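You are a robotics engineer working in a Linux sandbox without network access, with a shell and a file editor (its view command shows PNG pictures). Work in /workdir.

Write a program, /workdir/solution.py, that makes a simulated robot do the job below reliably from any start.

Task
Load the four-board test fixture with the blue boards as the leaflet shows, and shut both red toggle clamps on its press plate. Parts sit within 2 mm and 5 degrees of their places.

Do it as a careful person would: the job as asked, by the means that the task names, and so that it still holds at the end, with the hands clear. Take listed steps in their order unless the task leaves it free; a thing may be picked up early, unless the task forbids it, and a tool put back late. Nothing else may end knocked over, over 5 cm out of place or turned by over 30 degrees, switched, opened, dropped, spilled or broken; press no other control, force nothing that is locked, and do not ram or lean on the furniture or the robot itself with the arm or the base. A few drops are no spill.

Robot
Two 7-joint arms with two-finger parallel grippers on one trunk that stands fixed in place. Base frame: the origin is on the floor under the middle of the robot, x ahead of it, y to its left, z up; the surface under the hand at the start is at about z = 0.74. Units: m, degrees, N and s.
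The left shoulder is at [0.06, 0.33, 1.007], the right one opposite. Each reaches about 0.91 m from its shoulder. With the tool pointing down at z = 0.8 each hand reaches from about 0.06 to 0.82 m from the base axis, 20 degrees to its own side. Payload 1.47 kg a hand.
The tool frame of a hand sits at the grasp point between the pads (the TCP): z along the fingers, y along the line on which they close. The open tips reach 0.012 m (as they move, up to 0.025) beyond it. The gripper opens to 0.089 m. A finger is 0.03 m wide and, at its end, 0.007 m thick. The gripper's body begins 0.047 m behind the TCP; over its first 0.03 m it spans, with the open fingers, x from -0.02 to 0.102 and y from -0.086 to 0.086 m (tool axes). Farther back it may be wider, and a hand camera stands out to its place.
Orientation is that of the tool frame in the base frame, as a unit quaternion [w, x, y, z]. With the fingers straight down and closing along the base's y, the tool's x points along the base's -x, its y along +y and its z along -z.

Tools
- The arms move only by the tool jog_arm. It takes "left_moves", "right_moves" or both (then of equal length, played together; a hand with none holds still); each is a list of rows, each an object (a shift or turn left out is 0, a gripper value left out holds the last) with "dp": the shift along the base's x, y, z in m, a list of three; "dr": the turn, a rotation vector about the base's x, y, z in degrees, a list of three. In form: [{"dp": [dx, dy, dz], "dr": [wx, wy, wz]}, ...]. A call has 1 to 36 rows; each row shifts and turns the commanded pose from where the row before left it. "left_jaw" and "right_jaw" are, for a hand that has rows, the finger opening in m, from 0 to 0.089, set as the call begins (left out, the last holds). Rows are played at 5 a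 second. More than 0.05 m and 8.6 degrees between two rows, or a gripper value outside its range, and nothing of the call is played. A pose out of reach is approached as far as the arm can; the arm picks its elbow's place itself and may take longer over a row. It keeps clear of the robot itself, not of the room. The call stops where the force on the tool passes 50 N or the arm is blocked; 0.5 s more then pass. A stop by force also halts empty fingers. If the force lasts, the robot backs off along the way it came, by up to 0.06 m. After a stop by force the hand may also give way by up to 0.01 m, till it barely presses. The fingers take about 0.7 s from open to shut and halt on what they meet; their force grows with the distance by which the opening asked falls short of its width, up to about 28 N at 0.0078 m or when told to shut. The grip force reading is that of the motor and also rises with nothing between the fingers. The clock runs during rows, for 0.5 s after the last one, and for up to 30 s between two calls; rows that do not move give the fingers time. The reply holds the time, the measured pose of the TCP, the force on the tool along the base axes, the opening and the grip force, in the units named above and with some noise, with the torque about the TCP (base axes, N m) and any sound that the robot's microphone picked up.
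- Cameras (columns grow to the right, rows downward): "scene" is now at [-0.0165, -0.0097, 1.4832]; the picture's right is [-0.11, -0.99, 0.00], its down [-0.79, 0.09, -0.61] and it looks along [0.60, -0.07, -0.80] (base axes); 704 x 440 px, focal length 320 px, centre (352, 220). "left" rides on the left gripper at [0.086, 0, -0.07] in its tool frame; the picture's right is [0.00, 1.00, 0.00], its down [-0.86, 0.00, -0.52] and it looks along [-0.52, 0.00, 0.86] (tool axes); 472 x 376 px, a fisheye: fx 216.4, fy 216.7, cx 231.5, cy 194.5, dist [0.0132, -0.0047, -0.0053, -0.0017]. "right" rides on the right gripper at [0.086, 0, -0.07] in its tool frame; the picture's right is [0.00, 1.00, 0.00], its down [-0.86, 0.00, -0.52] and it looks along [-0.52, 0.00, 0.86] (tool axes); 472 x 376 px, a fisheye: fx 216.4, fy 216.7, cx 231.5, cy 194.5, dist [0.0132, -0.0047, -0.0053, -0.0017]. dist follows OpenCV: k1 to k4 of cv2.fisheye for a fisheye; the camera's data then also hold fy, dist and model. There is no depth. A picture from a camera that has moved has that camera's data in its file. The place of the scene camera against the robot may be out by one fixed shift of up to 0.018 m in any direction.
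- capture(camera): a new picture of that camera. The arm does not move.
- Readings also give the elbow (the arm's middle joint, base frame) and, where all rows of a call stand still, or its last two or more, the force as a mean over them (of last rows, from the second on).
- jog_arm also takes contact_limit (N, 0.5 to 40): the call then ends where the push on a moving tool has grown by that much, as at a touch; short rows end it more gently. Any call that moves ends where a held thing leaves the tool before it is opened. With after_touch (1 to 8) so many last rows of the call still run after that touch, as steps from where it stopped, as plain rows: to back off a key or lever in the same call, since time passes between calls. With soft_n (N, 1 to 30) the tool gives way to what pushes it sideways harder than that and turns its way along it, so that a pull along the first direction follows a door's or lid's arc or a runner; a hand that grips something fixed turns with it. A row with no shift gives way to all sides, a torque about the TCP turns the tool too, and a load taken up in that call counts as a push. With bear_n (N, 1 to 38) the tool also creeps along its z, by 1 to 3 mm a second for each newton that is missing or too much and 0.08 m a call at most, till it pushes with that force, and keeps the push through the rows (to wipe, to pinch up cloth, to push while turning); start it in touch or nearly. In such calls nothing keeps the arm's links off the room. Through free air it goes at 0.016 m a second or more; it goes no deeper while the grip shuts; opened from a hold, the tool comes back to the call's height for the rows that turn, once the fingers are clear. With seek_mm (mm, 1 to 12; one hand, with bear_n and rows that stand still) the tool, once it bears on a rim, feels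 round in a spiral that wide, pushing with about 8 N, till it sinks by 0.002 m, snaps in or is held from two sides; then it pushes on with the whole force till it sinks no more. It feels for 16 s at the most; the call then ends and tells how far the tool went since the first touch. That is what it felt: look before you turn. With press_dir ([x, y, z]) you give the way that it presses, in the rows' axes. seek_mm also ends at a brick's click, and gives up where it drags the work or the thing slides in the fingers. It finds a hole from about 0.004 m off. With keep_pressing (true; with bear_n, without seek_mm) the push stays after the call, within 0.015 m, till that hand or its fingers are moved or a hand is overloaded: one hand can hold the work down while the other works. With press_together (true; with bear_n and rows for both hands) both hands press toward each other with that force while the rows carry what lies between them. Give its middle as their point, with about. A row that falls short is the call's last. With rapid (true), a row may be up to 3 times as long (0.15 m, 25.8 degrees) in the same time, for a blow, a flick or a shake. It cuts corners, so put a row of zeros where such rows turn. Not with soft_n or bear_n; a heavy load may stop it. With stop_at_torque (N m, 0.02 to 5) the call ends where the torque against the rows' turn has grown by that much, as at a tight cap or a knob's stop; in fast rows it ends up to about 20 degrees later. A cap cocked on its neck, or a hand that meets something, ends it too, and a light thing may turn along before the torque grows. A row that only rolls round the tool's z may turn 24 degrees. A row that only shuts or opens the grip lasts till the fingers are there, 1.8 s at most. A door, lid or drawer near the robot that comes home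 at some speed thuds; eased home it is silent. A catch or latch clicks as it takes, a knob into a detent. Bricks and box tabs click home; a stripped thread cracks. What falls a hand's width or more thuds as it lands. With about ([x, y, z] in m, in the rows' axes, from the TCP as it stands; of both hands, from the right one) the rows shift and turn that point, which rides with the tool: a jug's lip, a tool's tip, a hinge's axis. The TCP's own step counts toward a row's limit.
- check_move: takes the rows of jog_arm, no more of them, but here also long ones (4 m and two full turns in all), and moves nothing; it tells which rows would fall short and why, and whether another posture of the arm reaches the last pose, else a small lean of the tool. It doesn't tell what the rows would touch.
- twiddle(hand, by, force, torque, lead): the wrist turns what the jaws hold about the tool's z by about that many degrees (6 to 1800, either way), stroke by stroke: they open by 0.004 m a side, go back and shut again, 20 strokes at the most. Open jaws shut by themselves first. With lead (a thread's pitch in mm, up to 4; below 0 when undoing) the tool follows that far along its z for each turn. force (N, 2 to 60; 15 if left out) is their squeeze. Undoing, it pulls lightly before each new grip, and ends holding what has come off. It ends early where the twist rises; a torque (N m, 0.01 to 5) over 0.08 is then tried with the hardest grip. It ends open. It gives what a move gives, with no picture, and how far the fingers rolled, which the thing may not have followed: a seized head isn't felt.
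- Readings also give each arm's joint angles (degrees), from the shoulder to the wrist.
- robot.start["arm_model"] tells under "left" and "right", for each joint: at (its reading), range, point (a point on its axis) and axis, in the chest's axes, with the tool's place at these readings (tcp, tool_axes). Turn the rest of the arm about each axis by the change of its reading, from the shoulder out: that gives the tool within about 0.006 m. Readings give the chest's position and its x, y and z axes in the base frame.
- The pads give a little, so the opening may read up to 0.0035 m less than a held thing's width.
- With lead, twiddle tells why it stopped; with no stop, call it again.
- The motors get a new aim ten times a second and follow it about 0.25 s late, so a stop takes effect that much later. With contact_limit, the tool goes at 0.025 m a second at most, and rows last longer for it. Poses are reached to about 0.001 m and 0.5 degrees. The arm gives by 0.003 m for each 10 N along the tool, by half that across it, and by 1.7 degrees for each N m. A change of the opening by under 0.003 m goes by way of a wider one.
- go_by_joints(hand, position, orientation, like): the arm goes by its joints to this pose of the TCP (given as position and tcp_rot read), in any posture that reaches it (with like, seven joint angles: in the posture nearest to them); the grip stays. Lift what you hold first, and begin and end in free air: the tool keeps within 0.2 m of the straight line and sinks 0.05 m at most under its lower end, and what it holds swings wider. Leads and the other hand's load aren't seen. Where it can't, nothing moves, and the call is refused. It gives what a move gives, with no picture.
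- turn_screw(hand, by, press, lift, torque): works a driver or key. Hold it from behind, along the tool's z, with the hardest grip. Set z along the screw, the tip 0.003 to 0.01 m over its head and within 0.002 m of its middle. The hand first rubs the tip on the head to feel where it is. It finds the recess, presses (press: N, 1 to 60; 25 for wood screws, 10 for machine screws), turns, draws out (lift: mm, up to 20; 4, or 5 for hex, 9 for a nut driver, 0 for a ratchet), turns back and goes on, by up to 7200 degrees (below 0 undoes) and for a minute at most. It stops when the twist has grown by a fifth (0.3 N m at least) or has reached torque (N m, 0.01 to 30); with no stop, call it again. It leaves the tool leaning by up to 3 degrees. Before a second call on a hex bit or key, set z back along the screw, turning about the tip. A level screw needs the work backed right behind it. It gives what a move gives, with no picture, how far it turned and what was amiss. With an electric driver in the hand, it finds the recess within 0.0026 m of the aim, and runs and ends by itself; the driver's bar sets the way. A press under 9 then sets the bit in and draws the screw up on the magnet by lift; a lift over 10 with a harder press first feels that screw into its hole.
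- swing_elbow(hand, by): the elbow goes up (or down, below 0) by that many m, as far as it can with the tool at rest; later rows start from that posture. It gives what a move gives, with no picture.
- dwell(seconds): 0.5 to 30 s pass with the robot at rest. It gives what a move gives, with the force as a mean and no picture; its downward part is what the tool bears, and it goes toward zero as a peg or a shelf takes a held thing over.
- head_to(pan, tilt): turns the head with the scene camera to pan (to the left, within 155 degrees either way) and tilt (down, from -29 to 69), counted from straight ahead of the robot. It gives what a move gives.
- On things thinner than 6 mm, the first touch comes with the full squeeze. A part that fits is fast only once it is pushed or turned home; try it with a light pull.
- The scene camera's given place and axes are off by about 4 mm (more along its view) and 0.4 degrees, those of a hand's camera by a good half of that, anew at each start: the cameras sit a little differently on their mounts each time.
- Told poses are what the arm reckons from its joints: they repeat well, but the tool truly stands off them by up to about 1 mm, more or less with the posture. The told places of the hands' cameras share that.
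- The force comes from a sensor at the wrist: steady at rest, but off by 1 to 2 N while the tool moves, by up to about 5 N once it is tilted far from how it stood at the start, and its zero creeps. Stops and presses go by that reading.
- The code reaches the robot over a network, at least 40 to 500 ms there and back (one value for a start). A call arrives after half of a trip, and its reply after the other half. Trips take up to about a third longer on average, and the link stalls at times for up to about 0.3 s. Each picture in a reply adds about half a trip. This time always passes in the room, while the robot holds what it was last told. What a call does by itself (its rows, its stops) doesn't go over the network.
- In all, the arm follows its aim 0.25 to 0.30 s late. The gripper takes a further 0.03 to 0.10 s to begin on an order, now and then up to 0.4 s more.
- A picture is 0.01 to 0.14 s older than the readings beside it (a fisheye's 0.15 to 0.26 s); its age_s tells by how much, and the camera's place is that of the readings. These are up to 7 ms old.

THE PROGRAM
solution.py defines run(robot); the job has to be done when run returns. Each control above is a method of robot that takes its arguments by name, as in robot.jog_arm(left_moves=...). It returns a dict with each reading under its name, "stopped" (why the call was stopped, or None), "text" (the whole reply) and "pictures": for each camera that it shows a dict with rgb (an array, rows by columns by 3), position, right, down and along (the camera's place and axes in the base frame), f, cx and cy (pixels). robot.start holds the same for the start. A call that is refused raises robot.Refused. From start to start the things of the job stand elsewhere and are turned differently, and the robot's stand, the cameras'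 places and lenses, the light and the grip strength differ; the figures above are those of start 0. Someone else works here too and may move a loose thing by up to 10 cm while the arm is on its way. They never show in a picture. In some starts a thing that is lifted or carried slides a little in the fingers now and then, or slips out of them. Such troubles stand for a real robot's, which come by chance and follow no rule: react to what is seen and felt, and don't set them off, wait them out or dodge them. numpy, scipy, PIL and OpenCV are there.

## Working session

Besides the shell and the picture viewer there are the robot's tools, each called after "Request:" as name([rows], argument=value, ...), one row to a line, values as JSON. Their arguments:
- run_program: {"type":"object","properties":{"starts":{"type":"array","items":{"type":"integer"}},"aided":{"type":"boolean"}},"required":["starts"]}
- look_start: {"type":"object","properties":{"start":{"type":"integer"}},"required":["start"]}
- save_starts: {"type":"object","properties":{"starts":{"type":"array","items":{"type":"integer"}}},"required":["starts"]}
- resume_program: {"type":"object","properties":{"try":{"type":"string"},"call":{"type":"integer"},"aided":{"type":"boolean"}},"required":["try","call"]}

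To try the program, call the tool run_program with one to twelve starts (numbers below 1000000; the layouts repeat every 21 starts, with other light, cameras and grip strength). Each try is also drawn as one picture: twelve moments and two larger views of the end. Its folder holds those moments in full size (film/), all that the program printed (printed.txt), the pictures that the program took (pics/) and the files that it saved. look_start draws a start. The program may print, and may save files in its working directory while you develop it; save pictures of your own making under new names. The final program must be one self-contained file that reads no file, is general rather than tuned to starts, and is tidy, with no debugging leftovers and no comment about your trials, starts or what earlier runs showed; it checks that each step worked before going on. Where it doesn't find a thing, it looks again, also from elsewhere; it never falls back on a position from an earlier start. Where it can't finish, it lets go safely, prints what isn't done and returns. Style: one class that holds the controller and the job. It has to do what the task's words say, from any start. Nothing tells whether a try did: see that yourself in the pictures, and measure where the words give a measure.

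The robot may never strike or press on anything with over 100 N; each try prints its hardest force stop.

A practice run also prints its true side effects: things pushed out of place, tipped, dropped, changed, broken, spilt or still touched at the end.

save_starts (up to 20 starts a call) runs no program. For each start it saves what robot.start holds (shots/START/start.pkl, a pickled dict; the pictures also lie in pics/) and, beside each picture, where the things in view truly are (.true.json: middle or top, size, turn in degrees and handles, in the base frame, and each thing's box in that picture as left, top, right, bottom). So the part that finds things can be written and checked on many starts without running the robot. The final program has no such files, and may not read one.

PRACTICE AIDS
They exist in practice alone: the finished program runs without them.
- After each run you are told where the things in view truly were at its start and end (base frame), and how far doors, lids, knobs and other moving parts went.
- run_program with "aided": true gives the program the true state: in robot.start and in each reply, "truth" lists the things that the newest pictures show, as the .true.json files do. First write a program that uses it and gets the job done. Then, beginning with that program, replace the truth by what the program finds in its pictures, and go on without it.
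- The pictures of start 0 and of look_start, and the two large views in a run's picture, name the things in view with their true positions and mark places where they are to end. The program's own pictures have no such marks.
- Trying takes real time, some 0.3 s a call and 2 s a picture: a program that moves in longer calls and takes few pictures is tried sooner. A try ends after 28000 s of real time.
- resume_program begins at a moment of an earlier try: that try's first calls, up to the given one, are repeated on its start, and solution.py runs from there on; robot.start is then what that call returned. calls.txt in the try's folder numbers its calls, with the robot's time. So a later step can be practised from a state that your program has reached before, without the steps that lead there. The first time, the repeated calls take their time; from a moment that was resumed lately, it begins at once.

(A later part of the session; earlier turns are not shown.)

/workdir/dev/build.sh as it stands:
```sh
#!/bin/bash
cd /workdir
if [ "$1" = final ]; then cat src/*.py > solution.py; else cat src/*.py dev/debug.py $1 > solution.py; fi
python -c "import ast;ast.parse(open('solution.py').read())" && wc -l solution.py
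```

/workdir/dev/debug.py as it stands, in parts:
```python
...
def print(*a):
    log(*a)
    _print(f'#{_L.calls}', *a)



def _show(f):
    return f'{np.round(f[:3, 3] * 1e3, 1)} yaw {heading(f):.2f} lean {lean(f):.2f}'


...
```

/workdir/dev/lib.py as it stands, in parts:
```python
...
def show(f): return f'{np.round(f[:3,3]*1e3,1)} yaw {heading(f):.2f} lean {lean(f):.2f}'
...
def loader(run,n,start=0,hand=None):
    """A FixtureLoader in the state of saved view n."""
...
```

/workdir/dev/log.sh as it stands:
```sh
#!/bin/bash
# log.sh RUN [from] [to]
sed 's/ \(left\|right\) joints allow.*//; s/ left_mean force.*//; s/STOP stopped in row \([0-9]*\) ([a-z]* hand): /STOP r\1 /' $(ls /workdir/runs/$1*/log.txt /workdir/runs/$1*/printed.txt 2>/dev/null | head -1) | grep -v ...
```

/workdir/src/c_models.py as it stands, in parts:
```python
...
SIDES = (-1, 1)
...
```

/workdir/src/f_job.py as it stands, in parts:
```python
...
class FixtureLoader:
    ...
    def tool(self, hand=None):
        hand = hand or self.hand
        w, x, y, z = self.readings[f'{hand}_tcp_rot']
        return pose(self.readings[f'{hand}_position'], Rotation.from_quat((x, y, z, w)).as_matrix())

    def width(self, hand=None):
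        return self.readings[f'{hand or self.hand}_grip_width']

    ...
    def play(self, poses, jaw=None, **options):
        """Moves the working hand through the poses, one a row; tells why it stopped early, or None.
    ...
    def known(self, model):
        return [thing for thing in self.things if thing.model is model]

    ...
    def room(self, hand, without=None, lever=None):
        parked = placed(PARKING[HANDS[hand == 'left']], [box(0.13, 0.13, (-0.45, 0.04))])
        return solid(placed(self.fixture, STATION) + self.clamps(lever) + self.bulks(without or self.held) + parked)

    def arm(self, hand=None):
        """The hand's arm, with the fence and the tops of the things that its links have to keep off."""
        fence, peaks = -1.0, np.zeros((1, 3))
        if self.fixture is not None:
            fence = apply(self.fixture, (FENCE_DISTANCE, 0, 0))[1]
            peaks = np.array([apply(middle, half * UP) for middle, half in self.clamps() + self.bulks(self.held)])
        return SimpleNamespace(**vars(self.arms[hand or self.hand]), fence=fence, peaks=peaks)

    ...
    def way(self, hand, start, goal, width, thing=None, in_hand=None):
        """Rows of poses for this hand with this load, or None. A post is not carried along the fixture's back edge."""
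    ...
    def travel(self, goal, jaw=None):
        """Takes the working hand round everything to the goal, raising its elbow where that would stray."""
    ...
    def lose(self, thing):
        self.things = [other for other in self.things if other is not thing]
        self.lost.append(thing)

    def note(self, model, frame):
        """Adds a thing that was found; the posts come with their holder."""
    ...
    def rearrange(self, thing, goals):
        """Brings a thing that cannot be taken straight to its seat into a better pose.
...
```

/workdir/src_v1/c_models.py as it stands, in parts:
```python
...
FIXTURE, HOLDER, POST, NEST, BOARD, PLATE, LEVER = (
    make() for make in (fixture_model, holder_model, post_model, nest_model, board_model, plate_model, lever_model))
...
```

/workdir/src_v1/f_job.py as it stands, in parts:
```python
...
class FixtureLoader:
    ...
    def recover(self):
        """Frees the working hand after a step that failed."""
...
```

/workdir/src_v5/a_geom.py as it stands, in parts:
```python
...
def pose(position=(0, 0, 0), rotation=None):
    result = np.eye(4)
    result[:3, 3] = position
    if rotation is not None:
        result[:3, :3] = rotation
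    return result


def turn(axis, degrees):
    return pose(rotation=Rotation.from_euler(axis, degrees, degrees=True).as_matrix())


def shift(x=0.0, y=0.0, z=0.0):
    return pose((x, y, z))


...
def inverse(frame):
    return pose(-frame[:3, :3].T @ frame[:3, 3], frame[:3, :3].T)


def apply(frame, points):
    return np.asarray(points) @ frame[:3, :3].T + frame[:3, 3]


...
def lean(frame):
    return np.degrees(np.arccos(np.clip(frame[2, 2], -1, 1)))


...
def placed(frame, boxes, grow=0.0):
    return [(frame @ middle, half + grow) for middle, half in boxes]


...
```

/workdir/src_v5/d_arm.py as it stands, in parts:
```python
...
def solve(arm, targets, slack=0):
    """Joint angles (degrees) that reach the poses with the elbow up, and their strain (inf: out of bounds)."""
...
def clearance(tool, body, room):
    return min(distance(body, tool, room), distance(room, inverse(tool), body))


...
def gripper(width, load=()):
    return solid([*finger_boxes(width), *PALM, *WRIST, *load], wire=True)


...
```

```bash
cd /workdir && cat > dev/t54.py <<'E'
exec(open('/workdir/dev/lib.py').read())
L,v=loader('022_start130',39,130%21)
fr=shift(0.5185,0.0268,0.7639)@turn('z',179.3)@turn('y',8.5)@turn('x',180)
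L.note(BOARD,fr); b=L.known(BOARD)[-1]
t=time.time()
_p=L.plan
def plan(thing,goals,entry):
    p=_p(thing,goals,entry)
    if p: print(show(thing.frame),'->',p.hand,round(p.cost,2),round(180-lean(p.take)),round(180-lean(p.give)),p.grasp.width,show(goals[p.goal]),round(time.time()-t))
    return p
L.plan=plan
L.shift_to=lambda thing,spots: bool(spots and L.plan(thing,spots,[(0,0,0.025)]))
L.rearrange(b,[]); print(time.time()-t)
E
python dev/t54.py
```

```text
[397.4  70.7 757.3] yaw -135.15 lean 180.00 -> left 6.14 60 52 0.044 [337.3  10.9 772.5] yaw 44.85 lean 68.00 6
[337.3  10.9 757.3] yaw 179.85 lean 180.00 -> left 6.57 60 52 0.044 [337.3  10.9 772.5] yaw 44.85 lean 68.00 12
[397.4  70.7 757.3] yaw -90.15 lean 180.00 -> left 6.35 60 52 0.044 [398.2 370.7 772.5] yaw 89.85 lean 68.00 14
[337.4  70.9 757.3] yaw 179.85 lean 180.00 -> right 6.81 60 52 0.044 [337.6 130.9 772.5] yaw -45.15 lean 68.00 16
[397.1 -49.3 757.3] yaw -90.15 lean 180.00 -> right 6.66 60 52 0.044 [ 396.4 -349.3  772.5] yaw 89.85 lean 68.00 17
[337.3  10.9 757.3] yaw 134.85 lean 180.00 -> right 6.42 60 52 0.044 [337.6 130.9 772.5] yaw -45.15 lean 68.00 20
[337.4  70.9 757.3] yaw 134.85 lean 180.00 -> right 6.3 60 52 0.044 [337.6 130.9 772.5] yaw -45.15 lean 68.00 24
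[397.4  70.7 757.3] yaw -45.15 lean 180.00 -> right 6.45 60 52 0.044 [397.1 -49.3 772.5] yaw 134.85 lean 68.00 26
[337.1 -49.1 757.3] yaw 134.85 lean 180.00 -> right 6.6 60 52 0.044 [337.6 130.9 772.5] yaw -45.15 lean 68.00 28
[ 337.  -109.1  757.3] yaw 179.85 lean 180.00 -> left 6.16 60 52 0.044 [337.8 190.9 772.5] yaw -0.15 lean 68.00 30
[397.8 190.7 757.3] yaw 134.85 lean 180.00 -> right 6.37 60 52 0.044 [397.1 -49.3 772.5] yaw -90.15 lean 68.00 32
[337.6 130.9 757.3] yaw -135.15 lean 180.00 -> left 6.5 60 52 0.044 [337.3  10.9 772.5] yaw 44.85 lean 68.00 35
[ 397.  -109.3  757.3] yaw 89.85 lean 180.00 -> right 6.76 60 52 0.044 [337.6 130.9 772.5] yaw -45.15 lean 68.00 36
[337.4  70.9 757.3] yaw 89.85 lean 180.00 -> left 6.64 60 52 0.044 [577.9 250.3 772.5] yaw -90.15 lean 68.00 39
[397.6 130.7 757.3] yaw 44.85 lean 180.00 -> left 6.29 60 52 0.044 [457.8 190.6 772.5] yaw -90.15 lean 68.00 40
[ 337.  -109.1  757.3] yaw 134.85 lean 180.00 -> right 6.83 60 52 0.044 [337.6 130.9 772.5] yaw -45.15 lean 68.00 43
[577.9 250.3 757.3] yaw -135.15 lean 180.00 -> left 6.44 60 52 0.044 [337.1 -49.1 772.5] yaw 44.85 lean 68.00 47
[397.8 190.7 757.3] yaw 89.85 lean 180.00 -> left 6.49 60 52 0.044 [577.9 250.3 772.5] yaw -90.15 lean 68.00 49
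[337.3  10.9 757.3] yaw 44.85 lean 180.00 -> left 6.12 60 52 0.044 [518.1 310.4 772.5] yaw -135.15 lean 68.00 52
[ 336.8 -169.1  757.3] yaw 179.85 lean 180.00 -> left 5.91 60 52 0.044 [337.8 190.9 772.5] yaw -0.15 lean 68.00 53
[337.8 190.9 757.3] yaw -135.15 lean 180.00 -> left 6.67 60 52 0.044 [337.3  10.9 772.5] yaw 44.85 lean 68.00 54
[397.6 130.7 757.3] yaw -0.15 lean 180.00 -> right 6.56 60 52 0.044 [ 336.5 -289.1  772.5] yaw 179.85 lean 68.00 55
[637.9 250.1 757.3] yaw -135.15 lean 180.00 -> left 6.6 60 52 0.044 [337.1 -49.1 772.5] yaw 44.85 lean 68.00 57
[397.9 250.7 757.3] yaw -135.15 lean 180.00 -> left 6.58 60 52 0.044 [337.3  10.9 772.5] yaw 44.85 lean 68.00 58
[518.5  26.8 763.9] yaw 179.30 lean 171.50 -> left 2.47 8 0 0.044 [ 337.  -109.1  757.3] yaw 179.85 lean 180.00 61
61.00202536582947
```

Request:
resume_program(try="022_start130", call=122)

```text
start 130: the program ran to its end; ended at 656 s after 119 calls; force stops 0; side effects: none; picture: runs/024_start130/film.png
truly, at the start (base frame, m): guide post middle [0.758, -0.325, 0.78], turned 90.0 degrees; guide post middle [0.758, -0.375, 0.78], turned 90.0 degrees; probe nest middle [0.588, 0.299, 0.752], turned 147.0 degrees; timer board middle [0.489, 0.007, 0.758], turned -92.0 degrees; timer board middle [0.318, -0.091, 0.749], turned -91.0 degrees; timer board middle [0.482, -0.079, 0.758], turned -15.0 degrees; timer board middle [0.668, -0.293, 0.749], turned 10.0 degrees; press plate middle [0.597, -0.453, 0.772], turned 170.0 degrees; second toggle clamp middle [0.638, -0.227, 0.854], turned to 58.0 degrees (shut 0.0, open 58.0); second clamp bar middle [0.638, -0.188, 0.871], turned to 88.0 degrees (shut 0.0, open 88.0); first clamp bar middle [0.638, 0.088,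 0.871], turned to 88.0 degrees (shut 0.0, open 88.0); first toggle clamp middle [0.638, 0.128, 0.854], turned to 58.0 degrees (shut 0.0, open 58.0)
truly, at the end (base frame, m): guide post middle [0.69, 0.056, 0.8], turned 149.0 degrees; guide post middle [0.69, -0.156, 0.8], turned 3.0 degrees; probe nest middle [0.638, -0.05, 0.794], turned -90.0 degrees; timer board middle [0.607, 0.002, 0.802], turned -90.0 degrees; timer board middle [0.606, -0.102, 0.802], turned -90.0 degrees; timer board middle [0.668, 0.002, 0.802], turned -90.0 degrees; timer board middle [0.668, -0.102, 0.802], turned -90.0 degrees; press plate middle [0.638, -0.05, 0.819], turned -90.0 degrees; second toggle clamp middle [0.638, -0.185, 0.877], turned to -0.0 degrees (shut 0.0, open 58.0); second clamp bar middle [0.638, -0.163, 0.835], turned to 0.0 degrees (shut 0.0, open 88.0); first toggle clamp middle [0.638, 0.085, 0.877], turned to -0.0 degrees (shut 0.0, open 58.0)
truly, parts that move: second toggle clamp turns from 0 (shut) to 58 (open) degrees: 58 at the start, -0 to 58 on the way, -0 at the end; second clamp bar turns from 0 (shut) to 88 (open) degrees: 88 at the start, 0 to 88 on the way, 0 at the end; first clamp bar turns from 0 (shut) to 88 (open) degrees: 88 at the start, 0 to 88 on the way, 0 at the end; first toggle clamp turns from 0 (shut) to 58 (open) degrees: 58 at the start, -0 to 58 on the way, -0 at the end
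#19 Trouble: the right hand has no clear way.
#119 The fixture is loaded and both clamps are shut.
#119 cpu 111.878751429
```

```bash
cd /workdir && W=170 dev/log.sh 024_start130 0 60 | grep -v "fit probe\|fit fixture" | cut -c1-140; grep -n "plan " runs/024_start130/log.txt | grep -v None | tail -12 | cut -c1-150
```

```text
 #1 picture v1 scene
== search board (call 1)
 #2 t306.9 jog l r8 {'left_jaw': 0.089} -> [508.2 44.7 929.9] w88.8 F[-0.7, -0.2, -0.1]
 #3 picture v2 left
 fit board v[2] q0.48 n93 [516.5 28.6 756.2] yaw -0.58 lean 6.82 moved [ 5.5 0.6 16.2] [ 2.3 -6.4 -0.5]
 fit board v[2] q0.52 n100 [517. 28.2 759.9] yaw -0.74 lean 9.11 moved [ 5.1 0.5 14.9] [ 1.3 -9. -0.6]
 fit board v[2] q0.52 n101 [517.2 28. 761.6] yaw -0.60 lean 10.32 moved [ 6.5 -1.1 19. ] [-0. -1.2 0.2]
 fit board v[2] q0.52 n101 [517.2 28. 761.6] yaw -0.61 lean 10.32 moved [ 2.8 -0.4 7.6] [ 0.1 0. -0. ]
 fit board v[2] q0.92 n81 [517.1 27.8 764.9] yaw 179.26 lean 168.50 moved [-11.8 3.9 -16.9] [ 8. 6. -0.1]
 fit board v[2] q0.92 n81 [517. 27.8 764. ] yaw 179.37 lean 169.22 moved [ -6.3 -0.6 -16.3] [ 1. 0.6 -0.1]
 fit board v[2] q0.92 n81 [517. 27.9 763.4] yaw 179.35 lean 169.59 moved [-2.7 -0.4 -7. ] [-0. 0.4 0. ]
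 #4 t339.1 jog l r5 {'left_jaw': 0.089} -> [498.5 38.8 880.7] w88.8 F[-0.4, 0.2, 0.0]
 #5 picture v3 left
 #6 t344.9 jog l r21 {'left_jaw': 0.089} -> [527.1 9. 880.4] w88.8 F[-0.7, -0.1, -0.5]
 #7 picture v4 left
 #8 t353.7 jog l r36 {'left_jaw': 0.089} -> [537.7 39.2 881.1] w88.8 F[-0.4, 0.1, -0.3]
 #9 picture v5 left
 fit board v[2, 3, 4, 5] q0.90 n317 [517.8 27.9 761.9] yaw 179.87 lean 174.37 moved [ -6.8 -1. -14.9] [ 1.3 5.1 -0.5]
 fit board v[2, 3, 4, 5] q0.90 n317 [517.8 27.9 761.9] yaw 179.87 lean 174.33 moved [-2.1 -0.6 -7.8] [ 0.1 -0. 0. ]
== inspect (call 9)
 #10 t361.8 jog l r12 {'left_jaw': 0.089} -> [610.4 -12.1 903.4] w88.8 F[-0.6, 0.0, -0.2]
 #11 picture v6 left
 fit board v[6] q0.92 n179 [ 605.1 -101.2 793.5] yaw -90.49 lean 0.88 moved [-0. 0.1 -0.1] [-0.2 0.2 0.1]
 fit board v[6] q0.79 n153 [605.9 0.9 794.4] yaw -90.76 lean 1.76 moved [ 0.6 -0.4 0.8] [ 2.8 0.6 -0.4]
 #12 t366.3 jog l r14 {'left_jaw': 0.089} -> [591.5 -29.7 902.7] w88.8 F[-0.4, 0.4, -0.3]
 #13 picture v7 left
 fit board v[7] q0.74 n144 [606.4 1.5 793.8] yaw -90.48 lean 0.88 moved [-0.6 0.5 -0.7] [-2.6 -0.3 0.3]
== install board (call 13)
== pick board (call 13)
 #14 t371.5 jog l r16 {'left_jaw': 0.089} -> [ 340.8 351.3 1059.4] w88.8 F[-0.6, 0.1, 0.0]
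 #15 t375.6 jog r r16 {'right_jaw': 0.028} -> [ 668. -295. 822.4] w28.0 F[-0.4, 0.5, 0.2]
 #16 picture v8 right
 fit board v[8] q0.81 n158 [ 665.9 -293. 739.7] yaw 9.95 lean 0.17 moved [-1.8 1.1 0.1] [-3.3 -0.5 -0.6]
 #17 t379.5 jog r r12 {'contact_limit': 6} -> [ 666.6 -293.2 778.4] w28.0 F[-0.2, 0.5, 0.3]
 #18 t380.9 jog r r2 {'right_jaw': 0} -> [ 666.5 -293.2 778.5] w16.0 F[-0.4, 0.5, 0.4]
 #19 t384.0 jog r r11 {'contact_limit': 20} -> [ 665.9 -290.9 823.8] w16.0 F[-0.5, 0.5, -0.3]
== place board (call 19)
Trouble: the right hand has no clear way.
== put_down (call 19)
== lay (call 19)
 #20 t389.3 jog r r13 {} -> [ 638.2 -350.5 803.8] w16.0 F[-0.4, 0.6, 0.0]
 #21 picture v9 right
 fit board v[9] q0.79 n81 [ 637.1 -350.1 765.1] yaw 0.21 lean 0.14 moved [-0.4 0.6 -0.3] [-0.1 0. -0.2]
 #22 t392.7 jog r r10 {'contact_limit': 5} -> [ 639.1 -350.5 778.6] w16.0 F[-1.0, 0.4, 2.8]
== release (call 22)
 #23 t394.7 jog r r2 {'right_jaw': 0.028} -> [ 639.2 -350.2 778. ] w28.0 F[-0.3, 0.6, 0.0]
 #24 t396.6 jog r r5 {} -> [ 639.5 -350.2 822.6] w28.0 F[-0.4, 0.6, 0.2]
== inspect (call 24)
 #25 t401.3 jog r r18 {'right_jaw': 0.089} -> [591.8 -72.4 902. ] w88.8 F[0.1, 0.4, -0.2]
 #26 picture v10 right
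 fit board v[10] q0.91 n177 [ 605.9 -101.3 793.3] yaw -90.32 lean 0.34 moved [-0.1 -0. -0.2] [-1.1 -0.5 -0. ]
 fit board v[10] q0.95 n184 [606.2 1.8 793.1] yaw -90.26 lean 0.70 moved [-0.4 -0.7 -0.7] [ 0.7 -0.3 0. ]
== install board (call 26)
== pick board (call 26)
 #27 t407.2 jog r r18 {'right_jaw': 0.028} -> [ 637.7 -349.8 821.2] w28.4 F[-0.1, 0.5, 0.2]
 #28 picture v11 right
 fit board v[11] q0.85 n149 [ 639.2 -349.8 739.6] yaw 0.28 lean 0.23 moved [ 1.1 0.3 -0.4] [ 0. -0.2 0.1]
 #29 t411.0 jog r r12 {'contact_limit': 6} -> [ 637.7 -350. 776.2] w28.4 F[0.1, 0.5, 0.0]
 #30 t412.8 jog r r2 {'right_jaw': 0} -> [ 637.6 -350. 776.2] w16.0 F[-0.1, 0.5, 0.0]
 #31 t415.9 jog r r11 {'contact_limit': 20} -> [ 637.9 -350. 821.6] w16.0 F[-0.2, 0.4, -0.3]
== place board (call 31)
 #32 t423.8 jog r r35 {} -> [ 669.2 -100.3 849. ] w16.0 F[-0.3, 0.5, 0.2]
 #33 picture v12 right
 fit board v[12] q0.98 n85 [ 669.3 -101.4 812.7] yaw -90.35 lean 1.01 moved [-0.6 0.1 -0.2] [-1.1 -0.2 -0.3]
 #34 t426.2 jog r r5 {'contact_limit': 8} -> [ 667.9 -100. 840.4] w16.0 F[-0.1, 0.4, 0.3]
 #35 picture v13 right
 fit board v[13] q0.98 n85 [ 668.5 -101.4 804.2] yaw -90.35 lean 0.24 moved [ 0.4 -0.1 0. ] [-0.3 0.4 -0. ]
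 #36 t428.0 jog r r2 {'contact_limit': 8} -> [ 666.9 -100. 840.1] w16.0 F[-0.1, 0.4, 0.2]
 #37 t429.8 jog r r5 {'contact_limit': 6} -> [667.6 -99.8 829.6] w16.0 F[0.4, 0.3, 1.1] STOP r5 the force on the tool changed by as much as 
 #38 picture v14 right
 fit board v[14] q0.99 n86 [ 668.6 -101.4 793.7] yaw -89.96 lean 0.43 moved [0.2 0. 0.4] [0.1 0.1 0. ]
== release (call 38)
 #39 t431.8 jog r r2 {'right_jaw': 0.028} -> [667.6 -99.8 829.6] w28.0 F[-0.1, 0.4, 0.5]
 #40 t433.6 jog r r5 {} -> [ 667.4 -100. 874.7] w28.0 F[-0.2, 0.6, 0.4]
 #41 picture v15 right
 fit board v[15] q0.92 n158 [ 668.1 -101.6 793. ] yaw -90.50 lean 0.64 moved [ 0.1 -0.4 -0.7] [ 0.2 0.1 -0.5]
== install board (call 41)
== shift_to board (call 41)
== shift_nearer board (call 41)
== shift_to board (call 41)
== pick board (call 41)
 #42 t468.2 jog r r17 {'right_jaw': 0.06} -> [480.2 27.6 820.9] w60.0 F[-0.1, 0.2, 0.2]
 #43 picture v16 right
 fit board v[16] q0.95 n84 [517.5 28.4 762. ] yaw -179.73 lean 172.27 moved [ 0.7 1. -0.1] [ 0.3 -2.1 -0.2]
 #44 t472.4 jog r r14 {'contact_limit': 6} -> [515.5 28.5 776.2] w60.0 F[-0.2, 0.2, 0.0]
 #45 t473.8 jog r r2 {'right_jaw': 0.032} -> [515.4 28.5 776.3] w44.0 F[-0.1, 0.2, 0.4]
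 #46 t477.3 jog r r13 {'contact_limit': 20} -> [477.6 28.7 820. ] w44.0 F[-0.2, 0.2, -0.1]
== lay (call 46)
 #47 t481.6 jog r r17 {} -> [337. 69.3 797.3] w44.0 F[0.1, 0.2, -0.1]
 #48 picture v17 right
 fit board v[17] q0.95 n58 [336.9 69.9 781.3] yaw 179.97 lean 177.73 moved [0.2 0.6 1.5] [-0.2 2.1 0.2]
 #49 t485.0 jog r r10 {'contact_limit': 5} -> [337.2 69.8 772.9] w44.0 F[-0.3, 0.2, 0.0]
== release (call 49)
 #50 t486.4 jog r r2 {'right_jaw': 0.06} -> [337.1 69.7 772.9] w59.6 F[-0.2, 0.4, 0.1]
 #51 t488.3 jog r r5 {} -> [337. 69.6 816.7] w59.6 F[0.0, 0.3, 0.1]
== install board (call 51)
== shift_to board (call 51)
== pick board (call 51)
 #52 t493.9 jog r r14 {'right_jaw': 0.06} -> [309. 71.5 810.8] w59.6 F[1.9, 1.9, 1.7]
 #53 picture v18 right
 fit board v[18] q1.00 n88 [339.2 70. 756.7] yaw 179.73 lean 179.24 moved [-1.6 -0.3 0.2] [ 0.4 -0.9 0.2]
 #54 t497.6 jog r r12 {'contact_limit': 6} -> [310.4 70.6 767.1] w59.6 F[1.8, 1.8, 1.7]
 #55 t499.3 jog r r2 {'right_jaw': 0.032} -> [310.3 70.6 767.3] w44.0 F[1.8, 2.0, 1.9]
 #56 t502.3 jog r r11 {'contact_limit': 20} -> [309.2 70.7 811.8] w44.0 F[1.5, 2.0, 1.1]
== lay (call 56)
 #57 t509.0 jog r r29 {} -> [351.3 -3.4 820.7] w44.0 F[-0.4, 0.8, -0.5]
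 #58 picture v19 right
 fit board v[19] q0.75 n49 [335.1 13.3 798.5] yaw -43.10 lean 68.54 moved [-0.5 0.3 3.2] [-0. -0.4 0.8]
 #59 t512.6 jog r r11 {'contact_limit': 5} -> [353.9 -6.5 795.4] w44.0 F[-0.4, 0.2, 4.2]
== release (call 59)
 #60 t514.5 jog r r2 {'right_jaw': 0.06} -> [353.9 -6.5 795.4] w60.0 F[-0.3, 0.9, -0.3]
144:    plan board at [517.5 249.9 757.3] yaw -134.95 lean 180.00: left cost 6.60 lean 60/52 w 0.044 goal 12 1.4s
145:    plan board at [337.8 -50.2 757.3] yaw -89.95 lean 180.00: right cost 6.43 lean 60/52 w 0.044 goal 85 1.7s
146:    plan board at [ 337.8 -110.2  757.3] yaw -134.95 lean 180.00: left cost 6.25 lean 60/52 w 0.044 goal 39 3.0s
148:    plan board at [ 397.9 -170.2  757.3] yaw -134.95 lean 180.00: left cost 6.46 lean 60/52 w 0.044 goal 12 1.8s
149:    plan board at [397.6 189.8 757.3] yaw 90.05 lean 180.00: left cost 6.83 lean 60/52 w 0.044 goal 64 1.7s
150:    plan board at [397.8 -50.2 757.3] yaw 0.05 lean 180.00: left cost 7.35 lean 60/52 w 0.044 goal 85 1.0s
151:    plan board at [ 337.9 -170.2  757.3] yaw -179.95 lean 180.00: left cost 6.31 lean 60/52 w 0.044 goal 194 1.3s
152:    plan board at [ 397.8 -110.2  757.3] yaw -44.95 lean 180.00: right cost 6.22 lean 60/52 w 0.044 goal 85 1.5s
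154:    plan board at [518.2  27.4 761.9] yaw -179.93 lean 174.37: right cost 2.80 lean 6/0 w 0.044 goal 5 4.0s
181:    plan board at [337.6  70.4 756.9] yaw 179.96 lean 179.67: right cost 6.50 lean 60/52 w 0.044 goal 7 1.4s
211:    plan board at [347.    0.9 737.8] yaw -45.50 lean 1.06: right cost 0.21 lean 6/7 w 0.016 goal 0 0.6s
263:    plan press plate at [ 597.4 -453.9  739.8] yaw 170.35 lean 0.06: right cost 0.46 lean 0/0 w 0.0134 goal 0 0.3s
```

```bash
cd /workdir && grep -c "no clear way" runs/0[12]*_start*/printed.txt | grep -v ":0"; cat > dev/inj6.py <<'E'


import zlib as _zl
class Drops(Debug):
    """Drops boards at the fixture's edges or tilted, then lets the job recover."""
    def unfinished(self):
        return [m for m in super().unfinished() if m is not POST]

    def place(self, plan, seat):
        thing = plan.thing
        if thing.model is not BOARD or self.drops_left <= 0 or not self.armed:
            self.armed = True
            return super().place(plan, seat)
        for _ in range(60):
            r = self.rng
            spin = pose(rotation=(plan.before @ plan.in_hand)[:3, :3])
            if r.random() < 0.6:
                at = (r.uniform(-0.16, 0.16), -0.088 - r.uniform(0.0, 0.014), r.uniform(0.035, 0.05)) if r.random() < 0.75 else (r.choice(SIDES) * (0.163 + r.uniform(0, 0.02)), r.uniform(-0.085, -0.045), 0.045)
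                frame = shift(*apply(self.fixture, at)) @ turn('z', r.uniform(-90, 90)) @ spin
            else:
                at = (r.uniform(-0.35, 0.35), r.uniform(-0.3, -0.12), 0.05)
                a = r.uniform(0, 360)
                frame = shift(*apply(self.fixture, at)) @ turn('z', a) @ turn('x', r.uniform(70, 100)) @ turn('z', -a + r.uniform(-90, 90)) @ spin
            goal = frame @ inverse(thing.in_hand)
            if lean(goal) > 95 and np.isfinite(solve(self.arm(), [goal])[1][0]) and clearance(goal, gripper(0.05, placed(thing.in_hand, BOARD.bulk)), self.room(self.hand)) > 0.008 and self.way(self.hand, self.aims[self.hand], goal, self.width(), thing, thing.in_hand):
                break
        else:
            return super().place(plan, seat)
        self.drops_left -= 1
        self.armed = False
        self.travel(goal)
        thing.frame = self.tool() @ thing.in_hand
        self.held = None
        self.play([self.aims[self.hand]] * 6, 0.05)
        print('DROP', _show(inverse(self.fixture) @ thing.frame))
        self.lose(thing)
        raise RuntimeError('injected drop')

    def note(self, model, frame):
        super().note(model, frame)
        if model is BOARD and self.drops_left < 3:
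            print('NOTED', _show(inverse(self.fixture) @ frame))

    def step(self):
        if self.fixture is not None and BOARD not in self.unfinished() and self.inspected:
            return False
        return super().step()

    def run(self):
        self.rng = np.random.default_rng(_zl.crc32(np.ascontiguousarray(self.robot.start['pictures']['scene']['rgb']).tobytes()))
        self.drops_left, self.armed = 3, True
        super().run()


MOST_TROUBLES = 10
Debug = Drops
E
dev/build.sh dev/inj6.py
```

```text
runs/010_start15/printed.txt:1
runs/014_start42/printed.txt:3
runs/014_start46/printed.txt:5
runs/014_start52/printed.txt:1
runs/017_start46/printed.txt:1
runs/020_start65/printed.txt:1
runs/024_start130/printed.txt:1
2089 solution.py
```

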